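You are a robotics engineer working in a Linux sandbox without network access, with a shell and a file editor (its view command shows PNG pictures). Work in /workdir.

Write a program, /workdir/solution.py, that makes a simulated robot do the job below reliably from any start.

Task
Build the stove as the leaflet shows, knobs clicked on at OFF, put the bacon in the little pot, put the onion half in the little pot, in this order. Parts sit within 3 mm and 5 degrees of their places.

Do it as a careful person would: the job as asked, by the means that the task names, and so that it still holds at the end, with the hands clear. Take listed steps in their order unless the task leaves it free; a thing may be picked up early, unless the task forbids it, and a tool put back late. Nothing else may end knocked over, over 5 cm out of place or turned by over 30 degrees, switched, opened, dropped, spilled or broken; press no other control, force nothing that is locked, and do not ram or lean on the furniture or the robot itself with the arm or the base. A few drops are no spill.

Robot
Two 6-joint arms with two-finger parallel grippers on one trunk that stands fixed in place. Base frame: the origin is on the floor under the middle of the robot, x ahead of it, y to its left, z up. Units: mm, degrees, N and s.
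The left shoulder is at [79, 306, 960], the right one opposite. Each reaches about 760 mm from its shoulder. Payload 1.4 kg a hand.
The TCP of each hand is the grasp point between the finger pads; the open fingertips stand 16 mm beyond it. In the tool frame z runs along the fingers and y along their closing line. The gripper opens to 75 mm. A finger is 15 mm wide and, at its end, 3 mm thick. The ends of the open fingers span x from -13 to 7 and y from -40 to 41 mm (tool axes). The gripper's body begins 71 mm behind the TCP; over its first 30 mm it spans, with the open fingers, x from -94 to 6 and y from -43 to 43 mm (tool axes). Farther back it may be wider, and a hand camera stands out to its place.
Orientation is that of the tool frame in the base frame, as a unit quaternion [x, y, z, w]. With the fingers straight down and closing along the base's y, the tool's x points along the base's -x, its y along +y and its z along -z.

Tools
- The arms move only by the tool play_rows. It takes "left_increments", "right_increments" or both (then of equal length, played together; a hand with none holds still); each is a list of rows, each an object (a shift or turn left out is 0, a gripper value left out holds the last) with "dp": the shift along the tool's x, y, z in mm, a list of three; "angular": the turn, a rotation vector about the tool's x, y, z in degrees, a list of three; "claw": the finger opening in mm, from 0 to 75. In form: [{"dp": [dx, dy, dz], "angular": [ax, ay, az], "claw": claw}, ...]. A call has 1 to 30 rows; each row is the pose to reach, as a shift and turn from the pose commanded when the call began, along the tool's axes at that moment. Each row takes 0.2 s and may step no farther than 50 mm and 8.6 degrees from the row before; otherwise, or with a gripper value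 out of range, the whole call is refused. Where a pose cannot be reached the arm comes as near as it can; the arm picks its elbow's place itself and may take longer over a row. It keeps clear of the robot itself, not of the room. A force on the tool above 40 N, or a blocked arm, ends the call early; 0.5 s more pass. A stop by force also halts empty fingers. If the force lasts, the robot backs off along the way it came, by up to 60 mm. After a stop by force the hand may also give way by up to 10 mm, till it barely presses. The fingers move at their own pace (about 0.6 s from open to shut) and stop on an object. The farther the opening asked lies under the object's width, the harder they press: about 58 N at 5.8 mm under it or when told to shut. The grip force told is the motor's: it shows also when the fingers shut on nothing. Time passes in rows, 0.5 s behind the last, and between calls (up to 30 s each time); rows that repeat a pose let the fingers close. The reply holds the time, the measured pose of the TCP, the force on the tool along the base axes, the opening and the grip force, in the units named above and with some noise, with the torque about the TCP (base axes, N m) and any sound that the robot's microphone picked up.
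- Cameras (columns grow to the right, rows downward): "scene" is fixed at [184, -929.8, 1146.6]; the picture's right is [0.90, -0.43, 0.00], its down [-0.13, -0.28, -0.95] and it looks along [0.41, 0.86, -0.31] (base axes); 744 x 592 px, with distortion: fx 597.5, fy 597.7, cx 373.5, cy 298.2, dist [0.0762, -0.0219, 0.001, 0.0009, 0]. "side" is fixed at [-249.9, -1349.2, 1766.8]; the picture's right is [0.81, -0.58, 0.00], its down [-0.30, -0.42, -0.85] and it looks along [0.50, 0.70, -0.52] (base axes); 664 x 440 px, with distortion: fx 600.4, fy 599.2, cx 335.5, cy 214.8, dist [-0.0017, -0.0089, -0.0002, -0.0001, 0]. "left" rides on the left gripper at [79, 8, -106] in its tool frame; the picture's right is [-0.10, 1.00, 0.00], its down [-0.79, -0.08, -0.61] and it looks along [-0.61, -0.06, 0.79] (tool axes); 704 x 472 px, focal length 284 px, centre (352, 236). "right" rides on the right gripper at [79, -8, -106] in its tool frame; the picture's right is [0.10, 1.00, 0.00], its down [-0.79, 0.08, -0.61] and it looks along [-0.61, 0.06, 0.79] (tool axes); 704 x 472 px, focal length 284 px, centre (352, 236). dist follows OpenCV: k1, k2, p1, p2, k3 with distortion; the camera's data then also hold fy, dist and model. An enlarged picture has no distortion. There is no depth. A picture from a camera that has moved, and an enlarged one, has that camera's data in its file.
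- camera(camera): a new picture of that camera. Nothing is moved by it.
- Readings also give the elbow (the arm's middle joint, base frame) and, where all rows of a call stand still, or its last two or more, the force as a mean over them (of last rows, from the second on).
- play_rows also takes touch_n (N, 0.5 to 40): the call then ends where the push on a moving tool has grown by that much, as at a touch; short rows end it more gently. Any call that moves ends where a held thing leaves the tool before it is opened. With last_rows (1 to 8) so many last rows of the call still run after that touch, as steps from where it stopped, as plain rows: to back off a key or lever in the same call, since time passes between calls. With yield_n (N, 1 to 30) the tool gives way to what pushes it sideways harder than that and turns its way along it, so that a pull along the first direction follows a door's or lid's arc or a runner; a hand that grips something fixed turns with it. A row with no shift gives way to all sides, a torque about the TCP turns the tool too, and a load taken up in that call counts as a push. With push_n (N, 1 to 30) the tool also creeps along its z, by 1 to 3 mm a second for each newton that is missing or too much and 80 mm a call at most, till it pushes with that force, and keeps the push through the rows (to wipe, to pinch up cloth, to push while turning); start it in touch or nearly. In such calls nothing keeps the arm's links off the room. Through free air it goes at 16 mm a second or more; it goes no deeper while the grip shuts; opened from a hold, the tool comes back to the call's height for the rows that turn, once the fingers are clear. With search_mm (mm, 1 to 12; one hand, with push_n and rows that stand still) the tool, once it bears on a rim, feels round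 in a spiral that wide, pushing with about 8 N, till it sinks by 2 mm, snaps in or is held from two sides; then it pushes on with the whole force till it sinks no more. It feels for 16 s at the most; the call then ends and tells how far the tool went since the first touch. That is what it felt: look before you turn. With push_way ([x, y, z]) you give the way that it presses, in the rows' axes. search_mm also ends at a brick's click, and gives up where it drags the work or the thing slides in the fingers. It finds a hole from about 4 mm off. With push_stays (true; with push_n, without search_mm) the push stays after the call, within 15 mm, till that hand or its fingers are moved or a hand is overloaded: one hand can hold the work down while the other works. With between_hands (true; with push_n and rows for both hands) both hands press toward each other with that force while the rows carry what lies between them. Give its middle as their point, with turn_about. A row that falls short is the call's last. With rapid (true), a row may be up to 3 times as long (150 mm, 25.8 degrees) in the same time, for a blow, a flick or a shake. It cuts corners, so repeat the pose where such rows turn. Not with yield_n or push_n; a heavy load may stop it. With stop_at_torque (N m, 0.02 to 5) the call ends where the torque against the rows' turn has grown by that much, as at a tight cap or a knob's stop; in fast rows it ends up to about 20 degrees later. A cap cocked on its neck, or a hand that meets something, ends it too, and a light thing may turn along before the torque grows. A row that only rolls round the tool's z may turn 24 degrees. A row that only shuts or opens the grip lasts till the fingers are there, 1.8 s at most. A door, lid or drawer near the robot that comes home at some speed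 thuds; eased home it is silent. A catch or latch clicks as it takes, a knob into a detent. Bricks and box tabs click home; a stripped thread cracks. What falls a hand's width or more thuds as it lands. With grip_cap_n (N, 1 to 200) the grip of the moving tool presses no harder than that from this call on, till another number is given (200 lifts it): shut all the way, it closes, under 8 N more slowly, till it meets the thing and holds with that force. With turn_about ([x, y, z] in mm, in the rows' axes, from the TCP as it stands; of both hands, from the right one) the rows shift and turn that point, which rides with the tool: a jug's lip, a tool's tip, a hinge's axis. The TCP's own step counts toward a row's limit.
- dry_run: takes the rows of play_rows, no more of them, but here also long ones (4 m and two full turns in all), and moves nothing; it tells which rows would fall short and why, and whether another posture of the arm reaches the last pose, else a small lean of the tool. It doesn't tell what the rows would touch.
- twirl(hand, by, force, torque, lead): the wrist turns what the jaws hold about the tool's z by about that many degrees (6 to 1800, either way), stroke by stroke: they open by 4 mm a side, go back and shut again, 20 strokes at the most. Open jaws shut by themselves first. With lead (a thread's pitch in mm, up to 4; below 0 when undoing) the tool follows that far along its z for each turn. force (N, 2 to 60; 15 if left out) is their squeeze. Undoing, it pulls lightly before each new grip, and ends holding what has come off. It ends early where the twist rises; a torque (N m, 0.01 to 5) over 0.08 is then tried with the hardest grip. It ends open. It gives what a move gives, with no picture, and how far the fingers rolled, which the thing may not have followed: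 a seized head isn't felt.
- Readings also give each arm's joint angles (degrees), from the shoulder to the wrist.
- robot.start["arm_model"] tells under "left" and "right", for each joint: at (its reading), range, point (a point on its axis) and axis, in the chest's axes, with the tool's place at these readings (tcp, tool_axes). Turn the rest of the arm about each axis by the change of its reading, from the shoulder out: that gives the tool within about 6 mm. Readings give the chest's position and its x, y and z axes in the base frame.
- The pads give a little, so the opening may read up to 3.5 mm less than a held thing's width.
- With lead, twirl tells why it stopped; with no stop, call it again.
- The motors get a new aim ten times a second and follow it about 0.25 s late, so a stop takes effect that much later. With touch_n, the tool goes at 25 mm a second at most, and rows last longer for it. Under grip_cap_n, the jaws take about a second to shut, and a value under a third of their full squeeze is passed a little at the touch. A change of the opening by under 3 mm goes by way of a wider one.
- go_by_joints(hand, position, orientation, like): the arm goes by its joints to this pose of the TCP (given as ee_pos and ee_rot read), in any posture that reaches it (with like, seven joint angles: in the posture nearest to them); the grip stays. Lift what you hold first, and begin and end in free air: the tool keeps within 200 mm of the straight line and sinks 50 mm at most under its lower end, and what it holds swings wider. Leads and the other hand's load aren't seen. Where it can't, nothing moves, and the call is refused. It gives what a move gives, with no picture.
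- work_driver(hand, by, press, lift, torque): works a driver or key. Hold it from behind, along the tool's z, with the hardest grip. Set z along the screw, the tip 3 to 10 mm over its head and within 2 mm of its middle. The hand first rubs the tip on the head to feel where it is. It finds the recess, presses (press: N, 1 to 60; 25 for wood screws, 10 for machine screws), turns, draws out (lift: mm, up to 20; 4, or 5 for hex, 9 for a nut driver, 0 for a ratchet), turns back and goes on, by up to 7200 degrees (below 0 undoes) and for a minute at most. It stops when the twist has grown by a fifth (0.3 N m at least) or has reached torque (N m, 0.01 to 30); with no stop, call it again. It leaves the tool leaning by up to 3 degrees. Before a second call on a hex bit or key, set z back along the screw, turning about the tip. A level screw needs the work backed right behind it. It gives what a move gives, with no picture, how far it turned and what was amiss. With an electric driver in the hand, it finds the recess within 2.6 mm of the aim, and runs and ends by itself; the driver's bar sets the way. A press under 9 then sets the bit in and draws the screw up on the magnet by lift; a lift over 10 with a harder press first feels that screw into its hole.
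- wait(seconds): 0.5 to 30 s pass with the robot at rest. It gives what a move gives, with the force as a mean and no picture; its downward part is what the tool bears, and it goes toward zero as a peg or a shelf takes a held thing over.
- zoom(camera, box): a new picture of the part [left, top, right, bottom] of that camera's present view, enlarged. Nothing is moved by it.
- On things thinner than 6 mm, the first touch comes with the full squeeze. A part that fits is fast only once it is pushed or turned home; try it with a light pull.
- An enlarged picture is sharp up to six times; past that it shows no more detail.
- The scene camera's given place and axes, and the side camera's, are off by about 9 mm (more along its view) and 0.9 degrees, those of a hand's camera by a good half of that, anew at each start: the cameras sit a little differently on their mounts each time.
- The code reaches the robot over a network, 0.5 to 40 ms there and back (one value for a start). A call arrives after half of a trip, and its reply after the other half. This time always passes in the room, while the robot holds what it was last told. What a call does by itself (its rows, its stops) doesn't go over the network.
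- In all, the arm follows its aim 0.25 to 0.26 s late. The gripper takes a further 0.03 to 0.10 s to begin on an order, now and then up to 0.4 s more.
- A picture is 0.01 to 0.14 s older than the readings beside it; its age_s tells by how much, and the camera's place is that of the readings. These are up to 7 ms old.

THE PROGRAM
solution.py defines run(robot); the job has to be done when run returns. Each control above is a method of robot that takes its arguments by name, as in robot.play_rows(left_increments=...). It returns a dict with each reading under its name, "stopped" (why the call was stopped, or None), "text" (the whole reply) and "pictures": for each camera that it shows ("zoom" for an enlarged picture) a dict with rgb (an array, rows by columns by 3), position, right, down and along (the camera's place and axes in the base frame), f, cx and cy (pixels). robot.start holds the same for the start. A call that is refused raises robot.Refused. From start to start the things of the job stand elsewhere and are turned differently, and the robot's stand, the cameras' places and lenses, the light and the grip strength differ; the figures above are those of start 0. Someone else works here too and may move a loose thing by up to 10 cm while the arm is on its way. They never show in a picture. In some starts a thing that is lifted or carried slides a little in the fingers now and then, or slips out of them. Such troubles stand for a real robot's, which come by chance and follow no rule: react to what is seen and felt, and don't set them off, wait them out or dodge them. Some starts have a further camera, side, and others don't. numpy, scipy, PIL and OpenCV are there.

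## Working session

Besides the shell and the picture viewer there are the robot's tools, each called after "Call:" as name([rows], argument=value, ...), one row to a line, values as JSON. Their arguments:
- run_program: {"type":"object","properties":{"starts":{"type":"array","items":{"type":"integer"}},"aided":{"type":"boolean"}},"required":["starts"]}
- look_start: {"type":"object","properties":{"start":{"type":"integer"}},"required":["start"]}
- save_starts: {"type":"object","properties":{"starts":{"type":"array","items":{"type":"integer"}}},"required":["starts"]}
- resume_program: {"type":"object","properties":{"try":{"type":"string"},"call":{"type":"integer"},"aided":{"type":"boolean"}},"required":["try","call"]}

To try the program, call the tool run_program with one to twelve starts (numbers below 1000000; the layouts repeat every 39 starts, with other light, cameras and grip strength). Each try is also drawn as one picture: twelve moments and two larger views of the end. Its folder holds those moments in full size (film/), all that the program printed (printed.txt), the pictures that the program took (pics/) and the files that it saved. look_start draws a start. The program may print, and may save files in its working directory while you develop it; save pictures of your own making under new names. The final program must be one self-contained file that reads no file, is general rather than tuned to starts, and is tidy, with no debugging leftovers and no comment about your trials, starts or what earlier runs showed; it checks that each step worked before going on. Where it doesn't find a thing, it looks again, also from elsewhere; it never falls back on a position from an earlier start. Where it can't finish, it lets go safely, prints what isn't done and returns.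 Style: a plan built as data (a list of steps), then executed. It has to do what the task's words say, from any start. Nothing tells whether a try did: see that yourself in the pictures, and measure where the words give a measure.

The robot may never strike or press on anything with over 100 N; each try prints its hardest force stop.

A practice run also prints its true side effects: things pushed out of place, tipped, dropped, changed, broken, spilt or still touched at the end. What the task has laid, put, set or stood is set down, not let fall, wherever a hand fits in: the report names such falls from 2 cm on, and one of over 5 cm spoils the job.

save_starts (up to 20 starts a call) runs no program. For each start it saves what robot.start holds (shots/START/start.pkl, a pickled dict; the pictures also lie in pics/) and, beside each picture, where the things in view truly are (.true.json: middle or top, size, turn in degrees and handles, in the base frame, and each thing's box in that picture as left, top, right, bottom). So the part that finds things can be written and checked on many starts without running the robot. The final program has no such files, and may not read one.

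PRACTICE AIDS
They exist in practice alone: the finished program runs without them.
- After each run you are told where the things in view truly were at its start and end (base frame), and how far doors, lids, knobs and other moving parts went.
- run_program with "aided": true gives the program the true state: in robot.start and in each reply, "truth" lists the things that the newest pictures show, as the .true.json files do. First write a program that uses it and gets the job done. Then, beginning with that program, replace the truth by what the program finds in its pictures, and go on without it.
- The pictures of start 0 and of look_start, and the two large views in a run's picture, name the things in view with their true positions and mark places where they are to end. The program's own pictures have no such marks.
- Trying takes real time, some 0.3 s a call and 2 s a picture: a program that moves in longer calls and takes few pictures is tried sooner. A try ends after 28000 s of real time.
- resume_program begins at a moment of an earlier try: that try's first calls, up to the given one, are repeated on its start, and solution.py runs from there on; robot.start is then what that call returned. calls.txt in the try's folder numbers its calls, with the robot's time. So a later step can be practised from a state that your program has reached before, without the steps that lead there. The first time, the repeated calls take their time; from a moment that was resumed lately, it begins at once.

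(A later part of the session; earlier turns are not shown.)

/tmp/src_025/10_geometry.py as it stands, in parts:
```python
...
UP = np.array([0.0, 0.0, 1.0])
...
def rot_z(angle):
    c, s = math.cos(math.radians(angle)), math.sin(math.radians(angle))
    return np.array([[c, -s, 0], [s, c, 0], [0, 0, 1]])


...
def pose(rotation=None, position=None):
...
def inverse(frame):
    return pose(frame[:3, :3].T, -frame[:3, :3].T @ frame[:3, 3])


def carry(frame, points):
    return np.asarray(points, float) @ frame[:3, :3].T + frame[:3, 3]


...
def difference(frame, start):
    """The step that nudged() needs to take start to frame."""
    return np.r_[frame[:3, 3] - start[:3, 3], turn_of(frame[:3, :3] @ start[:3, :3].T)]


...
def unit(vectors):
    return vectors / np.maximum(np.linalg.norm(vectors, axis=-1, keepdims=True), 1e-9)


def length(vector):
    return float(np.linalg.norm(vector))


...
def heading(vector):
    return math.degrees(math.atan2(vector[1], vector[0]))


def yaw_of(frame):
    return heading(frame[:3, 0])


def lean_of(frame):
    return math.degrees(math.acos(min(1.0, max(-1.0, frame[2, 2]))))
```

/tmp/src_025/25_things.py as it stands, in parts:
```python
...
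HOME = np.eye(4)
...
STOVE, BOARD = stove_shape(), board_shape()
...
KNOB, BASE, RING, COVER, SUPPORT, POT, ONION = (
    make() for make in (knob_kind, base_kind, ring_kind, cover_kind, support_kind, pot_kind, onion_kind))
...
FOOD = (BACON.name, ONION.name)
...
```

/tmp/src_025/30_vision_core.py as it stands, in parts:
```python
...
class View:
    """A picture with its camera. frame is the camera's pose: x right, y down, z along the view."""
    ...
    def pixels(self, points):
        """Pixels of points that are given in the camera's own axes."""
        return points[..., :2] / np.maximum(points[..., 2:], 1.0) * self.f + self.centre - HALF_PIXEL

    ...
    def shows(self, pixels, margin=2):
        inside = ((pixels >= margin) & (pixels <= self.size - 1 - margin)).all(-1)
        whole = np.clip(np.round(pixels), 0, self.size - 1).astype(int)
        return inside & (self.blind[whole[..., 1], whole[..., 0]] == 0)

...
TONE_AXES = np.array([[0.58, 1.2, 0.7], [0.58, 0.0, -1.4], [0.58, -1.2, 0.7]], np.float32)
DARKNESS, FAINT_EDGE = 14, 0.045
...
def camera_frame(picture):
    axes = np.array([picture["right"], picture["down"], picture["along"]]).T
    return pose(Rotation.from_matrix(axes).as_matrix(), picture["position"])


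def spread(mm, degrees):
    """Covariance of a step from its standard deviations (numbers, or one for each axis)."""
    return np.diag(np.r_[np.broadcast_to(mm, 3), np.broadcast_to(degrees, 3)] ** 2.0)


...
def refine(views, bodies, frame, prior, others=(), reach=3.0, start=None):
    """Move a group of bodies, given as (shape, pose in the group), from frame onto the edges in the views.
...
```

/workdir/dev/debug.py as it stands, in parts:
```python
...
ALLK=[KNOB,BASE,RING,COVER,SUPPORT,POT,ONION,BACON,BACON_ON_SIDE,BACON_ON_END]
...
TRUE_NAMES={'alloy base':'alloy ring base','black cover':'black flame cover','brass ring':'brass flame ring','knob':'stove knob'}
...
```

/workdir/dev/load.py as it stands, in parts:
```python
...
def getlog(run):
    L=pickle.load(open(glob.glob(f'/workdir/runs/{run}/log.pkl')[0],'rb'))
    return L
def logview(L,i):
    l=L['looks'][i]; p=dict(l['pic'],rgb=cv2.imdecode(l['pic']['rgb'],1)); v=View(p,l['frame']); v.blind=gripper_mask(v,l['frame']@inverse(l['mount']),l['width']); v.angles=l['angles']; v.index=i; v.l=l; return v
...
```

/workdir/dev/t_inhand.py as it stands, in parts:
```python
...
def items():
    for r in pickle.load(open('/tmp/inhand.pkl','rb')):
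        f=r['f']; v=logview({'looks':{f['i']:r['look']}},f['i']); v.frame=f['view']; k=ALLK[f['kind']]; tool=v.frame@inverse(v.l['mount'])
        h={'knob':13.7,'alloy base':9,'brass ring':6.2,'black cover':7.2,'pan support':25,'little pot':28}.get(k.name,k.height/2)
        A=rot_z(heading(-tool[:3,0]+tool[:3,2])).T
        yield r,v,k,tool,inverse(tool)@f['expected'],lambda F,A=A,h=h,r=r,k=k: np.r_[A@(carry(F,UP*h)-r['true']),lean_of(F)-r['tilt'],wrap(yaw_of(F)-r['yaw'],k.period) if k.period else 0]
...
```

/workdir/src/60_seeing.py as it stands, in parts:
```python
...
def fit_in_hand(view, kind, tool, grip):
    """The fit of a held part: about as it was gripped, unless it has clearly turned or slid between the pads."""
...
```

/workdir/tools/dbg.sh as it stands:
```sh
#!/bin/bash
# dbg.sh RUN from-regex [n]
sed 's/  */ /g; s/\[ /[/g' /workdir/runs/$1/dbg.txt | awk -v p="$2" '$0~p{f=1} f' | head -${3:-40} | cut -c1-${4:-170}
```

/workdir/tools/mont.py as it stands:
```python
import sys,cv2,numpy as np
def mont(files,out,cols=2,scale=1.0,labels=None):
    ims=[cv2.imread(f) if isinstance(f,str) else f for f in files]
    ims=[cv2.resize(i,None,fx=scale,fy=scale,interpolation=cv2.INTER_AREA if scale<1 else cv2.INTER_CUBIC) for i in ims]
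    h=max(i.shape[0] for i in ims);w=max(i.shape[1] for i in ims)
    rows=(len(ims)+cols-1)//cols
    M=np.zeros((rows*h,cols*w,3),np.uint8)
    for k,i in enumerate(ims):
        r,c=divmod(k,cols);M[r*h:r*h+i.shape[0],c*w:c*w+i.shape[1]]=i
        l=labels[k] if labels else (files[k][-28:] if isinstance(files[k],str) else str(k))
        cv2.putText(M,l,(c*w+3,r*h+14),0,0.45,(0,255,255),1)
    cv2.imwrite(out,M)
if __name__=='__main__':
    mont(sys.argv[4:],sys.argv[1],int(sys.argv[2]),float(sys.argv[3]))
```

```bash
cd /workdir && export OMP_NUM_THREADS=1 OPENBLAS_NUM_THREADS=1 && cat > dev/t_still.py <<'E'
exec(open('/workdir/dev/load.py').read())
for run in sys.argv[1:]:
    L=getlog(run); i=-1; out=[]
    what={f['i']:(f['what'],ALLK[f['kind']].name) for f in L['fits']}
    for n,(name,kw,rep) in enumerate(L['calls']):
        if name in('camera','zoom'):
            i+=1; l=L['looks'][i]; h=l['h']; prev=L['calls'][n-1][2]
            if h+'_ee_pos' not in prev: continue
            mount=inverse(pose(Rotation.from_quat(L['start'][h+'_ee_rot']).as_matrix(),L['start'][h+'_ee_pos']))@camera_frame(L['start']['pictures'][h])
            now=camera_frame(l['pic'])@inverse(mount); d=now[:3,3]-prev[h+'_ee_pos']
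            out.append(length(d))
            if length(d)>.8 or what.get(i)==('in hand','little pot'): print(run,i,what.get(i),d.round(1),'age',l['pic'].get('age_s'),'elbow %.0f'%l['angles'][2],[k for k in rep if k not in('text','truth')][:6])
    print(run,np.percentile(out,[50,90,100]))
E
python dev/t_still.py 025_start0 025_start16 025_start1 025_start6; tools/dbg.sh 025_start0 "STEP put the little pot" 52 150
```

```text
025_start0 6 None [-0.3 -0.5  0.8] age 0.04 elbow 50 ['stopped', 'taken']
025_start0 13 None [-0.6 -0.4 -0.5] age 0.05 elbow 50 ['stopped', 'taken']
025_start0 20 ('check', 'knob') [-0.5 -0.3  0.7] age 0.036 elbow 57 ['stopped', 'taken']
025_start0 21 ('inspect', 'knob') [-0.3 -0.8 -0.2] age 0.023 elbow 53 ['stopped', '2.91 times; it has an f, cx and cy of its own']
025_start0 25 ('inspect', 'knob') [-0.4 -0.3  0.7] age 0.044 elbow 94 ['stopped', '2.87 times; it has an f, cx and cy of its own']
025_start0 26 ('in hand', 'knob') [-0.3 -0.4  0.7] age 0.018 elbow 56 ['stopped', 'taken']
025_start0 29 ('in hand', 'alloy base') [-0.4  0.   0.8] age 0.049 elbow 56 ['stopped', 'taken']
025_start0 30 ('check', 'alloy base') [-0.5 -0.2  0.6] age 0.03 elbow 52 ['stopped', 'taken']
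025_start0 36 ('inspect', 'brass ring') [-0.6 -0.2  0.6] age 0.028 elbow 119 ['stopped', '2.24 times; it has an f, cx and cy of its own']
025_start0 41 ('inspect', 'brass ring') [-0.2 -0.3  0.9] age 0.045 elbow 134 ['stopped', '2.26 times; it has an f, cx and cy of its own']
025_start0 54 ('inspect', 'black cover') [-0.6 -0.1  0.7] age 0.02 elbow 52 ['stopped', '2.15 times; it has an f, cx and cy of its own']
025_start0 56 ('check', 'black cover') [-0.5 -0.1  0.8] age 0.048 elbow 45 ['stopped', 'taken']
025_start0 65 ('in hand', 'pan support') [-0.5 -0.3  0.7] age 0.044 elbow 52 ['stopped', 'taken']
025_start0 66 ('check', 'pan support') [-0.6  0.   0.7] age 0.029 elbow 44 ['stopped', 'taken']
025_start0 68 ('in hand', 'pan support') [-0.6 -0.3  0.8] age 0.022 elbow 50 ['stopped', 'taken']
025_start0 69 ('check', 'pan support') [-0.5 -0.2  0.7] age 0.044 elbow 45 ['stopped', 'taken']
025_start0 71 ('in hand', 'little pot') [ 0.7  0.  -0.4] age 0.029 elbow 65 ['stopped', 'taken']
025_start0 73 ('in hand', 'little pot') [-0.   0.2 -0.4] age 0.03 elbow 47 ['stopped', 'taken']
025_start0 77 ('in hand', 'little pot') [-0.3 -0.4 -0.3] age 0.022 elbow 49 ['stopped', 'taken']
025_start0 82 ('in hand', 'little pot') [-0.3 -0.  -0.1] age 0.023 elbow 47 ['stopped', 'taken']
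025_start0 85 ('inspect', 'bacon') [ 1.  -0.1 -0.1] age 0.027 elbow 137 ['stopped', '2.40 times; it has an f, cx and cy of its own']
025_start0 93 ('inspect', 'bacon') [-0.6  0.   1.1] age 0.02 elbow 43 ['stopped', '2.57 times; it has an f, cx and cy of its own']
025_start0 94 None [-0.1  0.4  0.7] age 0.031 elbow 51 ['stopped', 'taken']
025_start0 102 None [-0.4 -0.2  1.1] age 0.033 elbow 49 ['stopped', 'taken']
025_start0 105 None [-0.3 -0.1  0.8] age 0.041 elbow 50 ['stopped', 'taken']
025_start0 [0.5  0.9  1.24]
025_start16 6 None [ 0.4 -0.8  0.5] age 0.018 elbow 121 ['stopped', 'taken']
025_start16 16 ('inspect', 'knob') [-1.2  0.2 -0.7] age 0.04 elbow 50 ['stopped', '3.23 times; it has an f, cx and cy of its own']
025_start16 19 ('inspect', 'knob') [-0.7 -1.4  0.8] age 0.022 elbow 46 ['stopped', '2.68 times; it has an f, cx and cy of its own']
025_start16 21 ('inspect', 'knob') [-0.5 -1.4  0.9] age 0.026 elbow 43 ['stopped', '2.67 times; it has an f, cx and cy of its own']
025_start16 23 ('inspect', 'knob') [-0.5 -1.3  1. ] age 0.042 elbow 44 ['stopped', '2.69 times; it has an f, cx and cy of its own']
025_start16 25 ('inspect', 'knob') [-0.6 -1.4  0.8] age 0.035 elbow 42 ['stopped', '2.69 times; it has an f, cx and cy of its own']
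025_start16 27 ('inspect', 'knob') [-0.8 -1.3  0.7] age 0.024 elbow 44 ['stopped', '2.68 times; it has an f, cx and cy of its own']
025_start16 28 ('inspect', 'knob') [-1.2  0.3 -0.8] age 0.026 elbow 61 ['stopped', '3.40 times; it has an f, cx and cy of its own']
025_start16 29 ('in hand', 'knob') [-1.  -1.9 -0.2] age 0.036 elbow 113 ['stopped', 'taken']
025_start16 30 ('in hand', 'knob') [-0.8 -1.8 -0.2] age 0.026 elbow 113 ['stopped', 'taken']
025_start16 31 ('check', 'knob') [-0.8 -1.7 -0.3] age 0.026 elbow 112 ['stopped', 'taken']
025_start16 32 ('inspect', 'alloy base') [ 0.2 -1.   0.2] age 0.045 elbow 129 ['stopped', '2.39 times; it has an f, cx and cy of its own']
025_start16 38 ('inspect', 'brass ring') [ 0.1 -1.3  0.2] age 0.023 elbow 134 ['stopped', '2.68 times; it has an f, cx and cy of its own']
025_start16 44 ('inspect', 'black cover') [ 0.3 -1.   0.3] age 0.04 elbow 61 ['stopped', '2.31 times; it has an f, cx and cy of its own']
025_start16 56 ('check', 'pan support') [ 0.5 -0.7 -0.3] age 0.027 elbow 69 ['stopped', 'taken']
025_start16 58 ('in hand', 'little pot') [-0.3 -0.3 -0.2] age 0.03 elbow 61 ['stopped', 'taken']
025_start16 68 ('check', 'little pot') [-0.5 -0.7  0. ] age 0.031 elbow 49 ['stopped', 'taken']
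025_start16 [0.59 1.68 2.13]
025_start1 2 None [-0.2  0.8  0.1] age 0.02 elbow 53 ['stopped', 'taken']
025_start1 6 None [-0.2  1.  -0.4] age 0.031 elbow 96 ['stopped', 'taken']
025_start1 13 None [0.6 0.7 0.2] age 0.035 elbow 49 ['stopped', 'taken']
025_start1 15 ('inspect', 'knob') [ 0.   1.1 -0.2] age 0.038 elbow 79 ['stopped', '2.88 times; it has an f, cx and cy of its own']
025_start1 30 ('inspect', 'brass ring') [-0.3  0.9 -0.2] age 0.027 elbow 119 ['stopped', '2.48 times; it has an f, cx and cy of its own']
025_start1 31 None [-0.1  0.9  0.2] age 0.022 elbow 87 ['stopped', 'taken']
025_start1 32 None [-0.   0.9 -0. ] age 0.044 elbow 50 ['stopped', 'taken']
025_start1 34 ('in hand', 'brass ring') [-0.4  0.8 -0.3] age 0.014 elbow 48 ['stopped', 'taken']
025_start1 44 ('in hand', 'pan support') [-0.2  0.8 -0.2] age 0.022 elbow 67 ['stopped', 'taken']
025_start1 45 ('check', 'pan support') [-0.2  1.   0.1] age 0.036 elbow 60 ['stopped', 'taken']
025_start1 47 ('in hand', 'pan support') [-0.3  1.1 -0.2] age 0.044 elbow 60 ['stopped', 'taken']
025_start1 48 ('check', 'pan support') [-0.3  0.8 -0. ] age 0.037 elbow 51 ['stopped', 'taken']
025_start1 51 ('in hand', 'little pot') [0.3 0.3 0.5] age 0.026 elbow 49 ['stopped', 'taken']
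025_start1 54 ('inspect', 'bacon') [0.2 0.7 0.4] age 0.036 elbow 133 ['stopped', '2.21 times; it has an f, cx and cy of its own']
025_start1 58 ('inspect', 'onion half') [-0.6 -0.4 -0.4] age 0.03 elbow 96 ['stopped', '2.68 times; it has an f, cx and cy of its own']
025_start1 60 ('inspect', 'onion half') [-0.2  1.2 -0.3] age 0.032 elbow 84 ['stopped', '2.46 times; it has an f, cx and cy of its own']
025_start1 61 ('in hand', 'onion half') [-0.2  1.1 -0.8] age 0.04 elbow 39 ['stopped', 'taken']
025_start1 [0.57 0.97 1.32]
025_start6 21 ('inspect', 'knob') [-0.5  1.7  0.1] age 0.097 elbow 39 ['stopped', '2.90 times; it has an f, cx and cy of its own']
025_start6 22 ('in hand', 'knob') [1.  0.5 0. ] age 0.111 elbow 53 ['stopped', 'taken']
025_start6 24 ('inspect', 'alloy base') [ 0.8  0.3 -0.1] age 0.103 elbow 124 ['stopped', '2.23 times; it has an f, cx and cy of its own']
025_start6 36 ('inspect', 'black cover') [-0.6  0.7  0.1] age 0.088 elbow 89 ['stopped', '2.28 times; it has an f, cx and cy of its own']
025_start6 47 ('inspect', 'pan support') [0.8 0.4 0.1] age 0.112 elbow 107 ['stopped', '1.93 times; it has an f, cx and cy of its own']
025_start6 58 ('in hand', 'little pot') [-0.5  0.4  0.7] age 0.101 elbow 52 ['stopped', 'taken']
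025_start6 [0.39 0.73 1.74]
STEP put the little pot on the right support 1114.24
 leg little pot right 23.38 tilt 44.00 final False [-6.39 64. 56.13 17.7 72.2 -4.17] [21.45 58.52 64.69 33.05 127.14 53.06]
 inspect #70 little pot 0.65 291 [-2.52 -5.07 4.68 0.05 0.15 -0.59] lean 10.14 z 753.75
 leg little pot right 20.74 tilt 41.00 final False [-6.71 66.44 48.45 26.16 72.59 -4.89] [25.06 56.21 67.45 37.19 125.97 58.49]
 take miss [-3.23 0.1 -6.04 -0.09 0.96 -0.3 ]
 take miss [0.19 -0.3 0.43 -0.22 -0.25 -0.31]
 gripped 4.70 3.50 57.90 [1.98 -0.99 1.77 -0.51 -0.79 -0.21]
 in hand #71 little pot 0.57 250 [0.01 2.55 1.73 0.04 -0.93 3.88] lean 2.90 z 766.25
 stove 0.53 433.10 [1.97 -1.46 0.67 0.55 -0.33 -0.13]
 line up [0. 1.21 0. 0.44 0.07 0. ]
 line up [0. 1.22 0. -0.39 0.01 0. ]
 line up [0. 1.19 0. 0.54 -0.02 0. ]
 line up [0. 1.17 0. -0.1 -0.03 0. ]
 lowered [0.77 0.14 4.03 0.15 -0.22 -0.09] (-1.60 -0.80 -1.50)
 lowered [0.72 0.08 3.65 0.14 -0.18 -0.1 ] (-5.10 -3.00 -1.00)
STEP put the little pot on the right support 1151.73
 leg little pot right 9.11 tilt 53.00 final True [13.47 31.63 126.11 -26.79 69.16 -16.46] [28.17 59.15 49.59 19.85 78.92 -8. ]
 inspect #72 little pot 0.62 280 [-0.15 0.97 4.04 -0.07 0.39 -0. ] lean 0.40 z 753.25
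 leg little pot right 6.77 tilt 53.00 final True [13.61 30.89 125.52 -25.1 69.25 -16.35] [28.17 59.15 49.59 19.85 78.92 -8. ]
 take miss [-0.2 0.07 1.06 0.14 -0.07 -0.19]
 gripped 4.80 3.50 58.40 [1.47 0.13 1.59 0.09 -0.68 -0.35]
 in hand #73 little pot 0.50 202 [1.97 3.36 1.4 -2.95 -1.15 2.43] lean 3.95 z 864.69
 stove 0.58 1126.60 [-3. -1.45 -2.23 -0.13 0.47 0.06]
 line up [0. 0.43 0. -1.15 0.41 0. ]
 line up [0. 0.44 0. -0.49 0.05 0. ]
 line up [0. 0.42 0. 0.03 0.01 0. ]
 lowered [0.12 0.12 -0.65 0.24 -0.17 -0.32] (-5.80 -3.70 -4.00)
 stove 0.57 1664.80 [-0.39 0.31 0.51 0.01 -0.15 -0.03]
 check #74 little pot 0.59 276 [0.06 1.52 -0.01 -0.22 -0.16 -5.04] lean 0.27 z 845.48
 no truth KeyError('centre')
 stove 0.58 1712.60 [-0.16 -0.19 0.5 -0.06 -0.19 -0.15]
 check #75 little pot 0.64 234 [1.44 2.48 0.8 0.99 -0.28 -6.8 ] lean 1.03 z 846.15
 no truth KeyError('centre')
TROUBLE the little pot does not sit right
STEP put the little pot on the right support 1200.23
 leg little pot right 9.39 tilt 53.00 final True [28.66 59.15 50.34 18.25 81.13 -7.3 ] [27.1 58.66 50.6 20.21 74.11 -12.01]
 inspect #76 little pot 0.61 254 [-3.35 0.97 -0.42 0.08 1.51 -0.01] lean 0.58 z 845.74
 leg little pot right 7.39 tilt 53.00 final True [28.64 60.06 47.68 21.19 80.63 -6.68] [27.1 58.66 50.6 20.21 74.11 -12.01]
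 take miss [0.2 1.19 5.42 0.53 -0.39 0.04]
 take miss [0.94 0.03 -1.14 0.03 -0.06 -0.33]
 gripped 4.90 3.50 58.00 [3.02 -1.13 -0.71 -0.28 -0.66 -0.71]
 in hand #77 little pot 0.53 200 [3.13 4.34 -0.44 -0.73 -1.74 3.22] lean 3.72 z 860.12
 stove 0.57 1159.90 [-2.43 -0.85 -2.16 -0.11 0.47 0.1 ]
 line up [0. 0.53 0. -1.22 0.09 0. ]
 line up [0. 0.57 0. -0.92 0.09 0. ]
 line up [0. 0.6 0. -0.28 0.17 0. ]
 line up [0. 0.63 0. 0.03 0.09 0. ]
 lowered [-0.26 0.26 -1.06 0.18 -0.01 -0.24] (-7.00 -2.50 -3.20)
 stove 0.58 1656.10 [-0.18 -0.01 0.38 -0.03 -0.11 -0.08]
 check #78 little pot 0.60 272 [0.43 0.28 0.05 -0.26 -0.31 -3.49] lean 0.40 z 845.28
 no truth KeyError('centre')
 stove 0.59 1708.40 [0.26 -0.18 0.59 -0.04 -0.2 -0.13]
```

```bash
cd /workdir && export OMP_NUM_THREADS=1 OPENBLAS_NUM_THREADS=1 && cat > dev/t_x.py <<'E'
__name__='x'; exec(open('/workdir/dev/t_inhand.py').read())
for r,v,k,tool,grip,err in items():
    if k is POT:
        fit=fit_in_hand(v,k,tool,grip)
        print(r['run'],r['f']['i'],'tilt %.0f'%(180-lean_of(tool)),'grip',grip[:3,3].round(),'az %.0f'%yaw_of(inverse(tool@grip)@tool@pose(rot_z(180))),'prior err',err(tool@grip).round(1),'fit err',err(fit.frame).round(1),'turn',difference(inverse(tool)@fit.frame@inverse(grip),HOME).round(1),'true tilt',r['tilt'],'%.2f'%fit.score)
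E
python dev/t_x.py; for r in 0 1 5 6 16; do grep -E "(inspect|check) .*little pot" runs/025_start$r/dbg.txt | sed 's/  */ /g' | cut -c1-100; echo; done
```

```text
025_start0 73 tilt 53 grip [ 40. -59.  39.] az -50 prior err [-4.4 -3.6 -0.7 -2.2  4. ] fit err [-4.5 -2.  -3.3  0.8  3.6] turn [-0.6 -0.2 -0.8 -1.8 -1.2  3. ] true tilt 3 0.47
025_start0 77 tilt 53 grip [ 38. -59.  38.] az -45 prior err [-1.2 -4.2 -1.5 -2.1  4.7] fit err [-4.5 -1.7 -3.7  0.8  1. ] turn [-0.4  1.4 -0.7  1.1 -1.7  4.7] true tilt 3 0.53
025_start0 82 tilt 53 grip [ 39. -59.  38.] az -44 prior err [-0.3 -5.  -0.7 -3.5  5.9] fit err [-1.8 -2.3 -5.5  1.3  3.9] turn [-0.4  0.4  0.3 -1.4 -0.2  5.1] true tilt 4 0.50
025_start1 51 tilt 41 grip [ 32. -59.  44.] az -34 prior err [ 2.6 -1.8  2.7 -2.3  2.6] fit err [ 1.3 -0.2  0.   0.4  0.7] turn [-0.7  0.3  0.2 -0.9 -0.1  3.4] true tilt 3 0.65
025_start5 52 tilt 15 grip [13. 59. 55.] az -130 prior err [-1.2  1.5  1.2 -2.1  0.9] fit err [ 0.4  0.2 -0.5 -0.3 -0.9] turn [ 0.  -0.2 -0.4  2.4  0.2  1.2] true tilt 3 0.60
025_start6 58 tilt 46 grip [ 34. -59.  41.] az 160 prior err [ 4.1 -2.5  4.1 -3.8  4.4] fit err [ 0.4 -0.2 -1.1  0.7  2.5] turn [ 1.8  0.  -1.3 -2.1 -0.5  4.7] true tilt 5 0.58
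025_start16 58 tilt 27 grip [ 24. -59.  52.] az 140 prior err [ 0.3 -2.  -2.7 -1.8  0. ] fit err [ 0.2  0.1 -4.4  0.5 -0.3] turn [-0.9  0.6 -0.7 -2.2  0.4  1.5] true tilt 3 0.65
 inspect #70 little pot 0.65 291 [-2.52 -5.07 4.68 0.05 0.15 -0.59] lean 10.14 z 753.75
 inspect #72 little pot 0.62 280 [-0.15 0.97 4.04 -0.07 0.39 -0. ] lean 0.40 z 753.25
 check #74 little pot 0.59 276 [ 0.06 1.52 -0.01 -0.22 -0.16 -5.04] lean 0.27 z 845.48
 check #75 little pot 0.64 234 [ 1.44 2.48 0.8 0.99 -0.28 -6.8 ] lean 1.03 z 846.15
 inspect #76 little pot 0.61 254 [-3.35 0.97 -0.42 0.08 1.51 -0.01] lean 0.58 z 845.74
 check #78 little pot 0.60 272 [ 0.43 0.28 0.05 -0.26 -0.31 -3.49] lean 0.40 z 845.28
 check #79 little pot 0.60 233 [ 1.5 1.79 0.81 0.94 -0.23 -4.9 ] lean 0.97 z 845.99
 check #80 little pot 0.49 237 [ 0.52 -0.52 0.17 -0.12 -0.53 -4.58] lean 0.54 z 845.23
 inspect #81 little pot 0.69 263 [-1.45 -0.89 0.27 0.32 0.53 0.62] lean 0.68 z 845.50
 check #83 little pot 0.58 280 [ 1. -0.28 -0.02 -0.29 -0.16 -2.88] lean 0.33 z 844.97
 check #84 little pot 0.63 235 [ 2.09 1.38 0.67 1.03 -0.06 -3.75] lean 1.03 z 845.63

 inspect #50 little pot 0.61 267 [-2.57 -2.26 1.3 -0.11 0.22 0. ] lean 0.61 z 750.60
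 check #52 little pot 0.57 298 [ 2.11 -0.13 0.54 -0. -0.25 -2.87] lean 0.25 z 843.08
 check #53 little pot 0.67 255 [ 1.85 1.88 -0.57 0.16 0.33 -2.42] lean 0.37 z 840.86
 check #63 little pot 0.64 280 [ 0.94 1. -0.51 0.47 0.49 177.92] lean 0.44 z 840.09

 inspect #48 little pot 0.58 321 [-0.89 1.48 -1.53 0.22 0.46 0. ] lean 0.67 z 751.06
 inspect #49 little pot 0.64 309 [ 0.08 -2.9 1.28 -0.35 -0.43 -0.27] lean 0.24 z 752.34
 inspect #51 little pot 0.67 314 [ 3.09 -1.6 -0.73 -0.02 -0.68 -0.03] lean 0.68 z 751.27
 check #53 little pot 0.64 294 [-0.11 -1.24 0.66 0.11 0.65 1.51] lean 0.66 z 844.88
 check #60 little pot 0.66 290 [ 0.06 -1.11 0.48 0.3 0.47 1.64] lean 0.56 z 844.73

 inspect #53 little pot 0.67 265 [ -3.51 1. -1.73 1.31 -0.48 179.35] lean 0.75 z 750.03
 inspect #54 little pot 0.65 292 [-4.34 4.13 -6.15 -0.42 1.05 -3.23] lean 0.69 z 749.62
 inspect #57 little pot 0.63 257 [-0.07 0.5 -2.06 0.12 -0.16 0. ] lean 0.36 z 749.50
 check #59 little pot 0.36 293 [-0.28 0.43 0.96 -0.08 -0.33 -2.19] lean 0.34 z 844.60
 check #60 little pot 0.66 251 [ -0.67 0.71 0.27 0.23 0.49 178.43] lean 0.35 z 843.66
 check #67 little pot 0.64 296 [ -0.51 0.27 -0.01 0.67 -0.02 178.64] lean 0.43 z 843.02

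 inspect #57 little pot 0.63 289 [ 0.51 -0.62 1.78 -1.36 0.59 179.15] lean 0.69 z 752.46
 check #59 little pot 0.65 281 [-0.63 0.8 0.51 0.09 -0.3 0.35] lean 0.31 z 844.31
 check #68 little pot 0.61 300 [-0.64 1.08 0.31 0.03 -0.21 0.14] lean 0.22 z 843.68
```

```bash
cd /workdir && export OMP_NUM_THREADS=1 OPENBLAS_NUM_THREADS=1 && cat > dev/t_check.py <<'E'
exec(open('/workdir/dev/load.py').read())
SH=[k.shape for k in ALLK]+[STOVE,BOARD]
rows=[]
for run in sys.argv[1:]:
    L=getlog(run); prev=None
    for f in L['fits']:
        k=ALLK[f['kind']]
        if f['what']!='check' or k.name in FOOD: continue
        n=n+1 if prev==f['i']-1 else 0; prev=f['i']
        S=[fr for j,fr in f['others'] if j==10][0]; T=L['looks'][f['i']]['truth']
        if not T: continue
        T=T.get('things',T) if isinstance(T,dict) else T
        st=[t for t in T if t['name']=='table stove'][0]; ST=pose(rot_z(st['yaw']),(*st['centre'][:2],792))
        c=[(carry(S@inverse(ST),t['centre']),t) for t in T if t['name']==TRUE_NAMES.get(k.name,k.name) and 'centre' in t]
        true,t=min(c,key=lambda p:length((p[0]-f['expected'][:3,3])[:2]))
        eye=f['view'][:3,3]; mid=carry(f['frame'],UP*k.height/2); way=mid-eye; A=rot_z(heading(way)).T
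        dz=f['frame'][2,3]-f['expected'][2,3]; flat=mid-way*dz/way[2]
        rows.append((k.name,n,np.degrees(np.arcsin(-unit(way)[2])),length(way),*(A@(mid-true))[:2],dz,*(A@(flat-true))[:2],f['score']))
for name in sorted({r[0] for r in rows}):
    for n in (0,1):
        R=np.array([r[2:] for r in rows if r[0]==name and min(r[1],1)==n])
        if len(R): print('%-12s'%name,n,len(R),'mean',R.mean(0).round(1),'sd',R.std(0).round(1)[2:7])
for r in rows:
    if r[1]: print('%-12s'%r[0],r[1],np.round(r[2:],1))
E
python dev/t_check.py 025_start0 025_start1 025_start5 025_start6 025_start16
```

```text
alloy base   0 10 mean [ 47.1 183.    0.2  -0.3   0.4   0.6  -0.3   0.7] sd [0.4 0.4 0.5 0.6 0.4]
black cover  0 11 mean [ 38.6 172.3   0.3  -0.2  -0.1   0.1  -0.2   0.8] sd [0.8 0.4 0.5 0.8 0.4]
black cover  1 5 mean [ 40.1 288.3   1.5  -0.4  -0.6   0.8  -0.4   0.9] sd [0.7 0.3 0.4 0.2 0.3]
brass ring   0 10 mean [ 46.  182.5   1.3  -0.2  -0.1   1.3  -0.2   0.7] sd [0.5 0.3 0.4 0.6 0.3]
knob         0 10 mean [ 53.6 186.4   0.9  -0.2  -0.5   0.5  -0.2   0.7] sd [0.6 0.4 0.6 0.3 0.4]
little pot   0 11 mean [ 36.7 257.8   0.8  -0.3   0.3   1.2  -0.3   0.6] sd [0.7 0.5 0.4 0.6 0.5]
little pot   1 6 mean [ 25.5 284.    1.9  -0.8   0.4   2.8  -0.8   0.6] sd [1.2 0.4 0.5 1.5 0.4]
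pan support  0 10 mean [ 43.2 220.5   0.6   0.3   0.1   0.7   0.3   0.7] sd [0.9 0.5 0.6 0.7 0.5]
pan support  1 1 mean [ 41.5 277.9   2.3  -0.3  -0.5   1.7  -0.3   0.6] sd [0. 0. 0. 0. 0.]
black cover  1 [ 34.4 288.2   1.8  -0.7  -0.6   0.9  -0.7   0.9]
little pot   1 [ 23.2 288.1   1.9  -1.1   0.8   3.8  -1.1   0.6]
little pot   1 [ 22.8 287.9   2.3  -1.3   0.8   4.2  -1.3   0.6]
little pot   2 [ 23.9 289.8   0.   -0.5   0.2   0.4  -0.5   0.5]
little pot   1 [ 23.3 287.6   2.8  -0.9   0.7   4.4  -0.9   0.6]
pan support  1 [ 41.5 277.9   2.3  -0.3  -0.5   1.7  -0.3   0.6]
little pot   1 [ 31.7 275.3   3.8  -0.3  -0.6   2.9  -0.3   0.7]
black cover  1 [ 51.6 285.1   1.3  -0.8  -0.3   1.1  -0.8   0.9]
black cover  1 [ 33.3 288.1   0.6  -0.2  -0.1   0.5  -0.2   0.8]
black cover  2 [ 34.  292.1   2.6  -0.2  -1.2   0.8  -0.2   0.9]
little pot   1 [ 28.3 275.2   0.8  -0.5   0.3   1.3  -0.5   0.7]
black cover  1 [ 47.5 288.2   1.3   0.1  -0.6   0.8   0.1   0.9]
```

```bash
cd /workdir && export OMP_NUM_THREADS=1 OPENBLAS_NUM_THREADS=1 && cat > dev/t_gamma.py <<'E'
exec(open('/workdir/dev/load.py').read())
SH=[k.shape for k in ALLK]+[STOVE,BOARD]
G=float(sys.argv[1]); OUT=float(sys.argv[2])
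def edge_strength(self, pixels, normals, step, count):
        line = pixels[:, None] + normals[:, None] * step * np.arange(-count - 1, count + 2)[:, None]
        aside = normals[:, None, ::-1] * [1, -1] * step * 1.5
        image = self.smooth(0.7 * step)
        samples = [cv2.remap(image, (line + k * aside).astype(np.float32), None, cv2.INTER_LINEAR, borderMode=cv2.BORDER_REPLICATE) for k in (-1, 0, 1)]
        mean = sum(samples) / 3
        level = 0.75 * maximum_filter(mean, (1, 9, 1))[:, 1:-1]*G**.7
        across = np.linalg.norm((mean[:, 2:] - mean[:, :-2]) / level @ TONE_AXES, axis=2)
        along = np.linalg.norm((samples[2] - samples[0])[:, 1:-1] / level @ TONE_AXES, axis=2) / 1.5
        return np.maximum(across - along, 0) * self.shows(line[:, 1:-1], 1)
def smooth(self, sigma):
        sigma = round(2 * sigma) / 2
        if sigma not in self.blurred: self.blurred[sigma] = cv2.GaussianBlur((self.rgb.astype(np.float32) + DARKNESS)**G, (0, 0), max(sigma, 0.5))
        return self.blurred[sigma]
View.edge_strength=edge_strength; View.smooth=smooth
rows=[]
for run in sys.argv[3:]:
    L=getlog(run); prev=None
    for f in L['fits']:
        k=ALLK[f['kind']]
        if f['what']!='check' or k.name in FOOD: continue
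        n=n+1 if prev==f['i']-1 else 0; prev=f['i']
        S=[fr for j,fr in f['others'] if j==10][0]; T=L['looks'][f['i']]['truth']
        if not T: continue
        T=T.get('things',T) if isinstance(T,dict) else T
        v=logview(L,f['i']); v.frame=f['view']; oth=[(SH[j],fr) for j,fr in f['others'] if j<10]
        fs=refine([v],[(STOVE,HOME)],S,spread(3,OUT),oth+[(k.shape,f['frame'])],reach=2); S=fs.frame
        fp=refine([v],[(k.shape,HOME)],f['frame'],spread(2.5,3),oth+[(STOVE,S)],reach=1.5)
        st=[t for t in T if t['name']=='table stove'][0]; ST=pose(rot_z(st['yaw']),(*st['centre'][:2],792))
        c=[(carry(S@inverse(ST),t['centre']),t) for t in T if t['name']==TRUE_NAMES.get(k.name,k.name) and 'centre' in t]
        true,t=min(c,key=lambda p:length((p[0]-f['expected'][:3,3])[:2]))
        eye=f['view'][:3,3]; mid=carry(fp.frame,UP*k.height/2); way=mid-eye; A=rot_z(heading(way)).T
        rows.append((k.name,n,length(way),*(A@(mid-true)),fp.score,fs.score))
print('gamma',G)
for name in sorted({r[0] for r in rows}):
    for n in (0,1):
        R=np.array([r[2:] for r in rows if r[0]==name and min(r[1],1)==n])
        if len(R)>1: print('%-12s'%name,n,len(R),'mean',R.mean(0).round(2),'sd',R.std(0).round(1)[1:4])
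E
R="025_start0 025_start1 025_start5 025_start6 025_start16"; python dev/t_gamma.py 1 .4 $R > /tmp/a.txt & python dev/t_gamma.py 2 .4 $R > /tmp/b.txt; wait; cat /tmp/a.txt /tmp/b.txt
```

```text
gamma 1.0
alloy base   0 10 mean [182.99   0.11  -0.28   0.31   0.66   0.72] sd [0.4 0.4 0.5]
black cover  0 11 mean [172.35   0.42  -0.2    0.03   0.83   0.75] sd [0.7 0.5 0.3]
black cover  1 5 mean [289.     2.02  -0.37  -1.21   0.88   0.79] sd [0.9 0.3 0.5]
brass ring   0 10 mean [182.42   0.94  -0.19  -0.34   0.73   0.71] sd [0.6 0.3 0.5]
knob         0 10 mean [186.61   0.94  -0.18  -0.89   0.69   0.75] sd [0.6 0.4 0.6]
little pot   0 11 mean [257.47   0.77  -0.74   0.03   0.61   0.74] sd [0.8 0.5 0.6]
little pot   1 6 mean [283.81   2.4   -1.29  -0.42   0.62   0.8 ] sd [1.1 0.6 0.5]
pan support  0 10 mean [220.5    0.26  -0.09   0.45   0.66   0.77] sd [0.5 0.3 0.5]
gamma 2.0
alloy base   0 10 mean [182.97   0.06  -0.26   0.37   0.66   0.72] sd [0.4 0.4 0.5]
black cover  0 11 mean [172.16   0.26  -0.19   0.17   0.82   0.75] sd [0.6 0.5 0.3]
black cover  1 5 mean [288.65   1.73  -0.38  -0.85   0.87   0.79] sd [0.8 0.3 0.4]
brass ring   0 10 mean [181.89   0.65  -0.16   0.14   0.71   0.7 ] sd [0.5 0.3 0.3]
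knob         0 10 mean [186.21   0.73  -0.13  -0.54   0.69   0.75] sd [0.4 0.3 0.5]
little pot   0 11 mean [257.49   0.71  -0.74   0.19   0.59   0.72] sd [0.8 0.5 0.8]
little pot   1 6 mean [283.67   2.12  -1.42  -0.23   0.59   0.79] sd [1.1 0.7 0.5]
pan support  0 10 mean [220.39   0.18  -0.09   0.58   0.65   0.76] sd [0.5 0.3 0.4]
```

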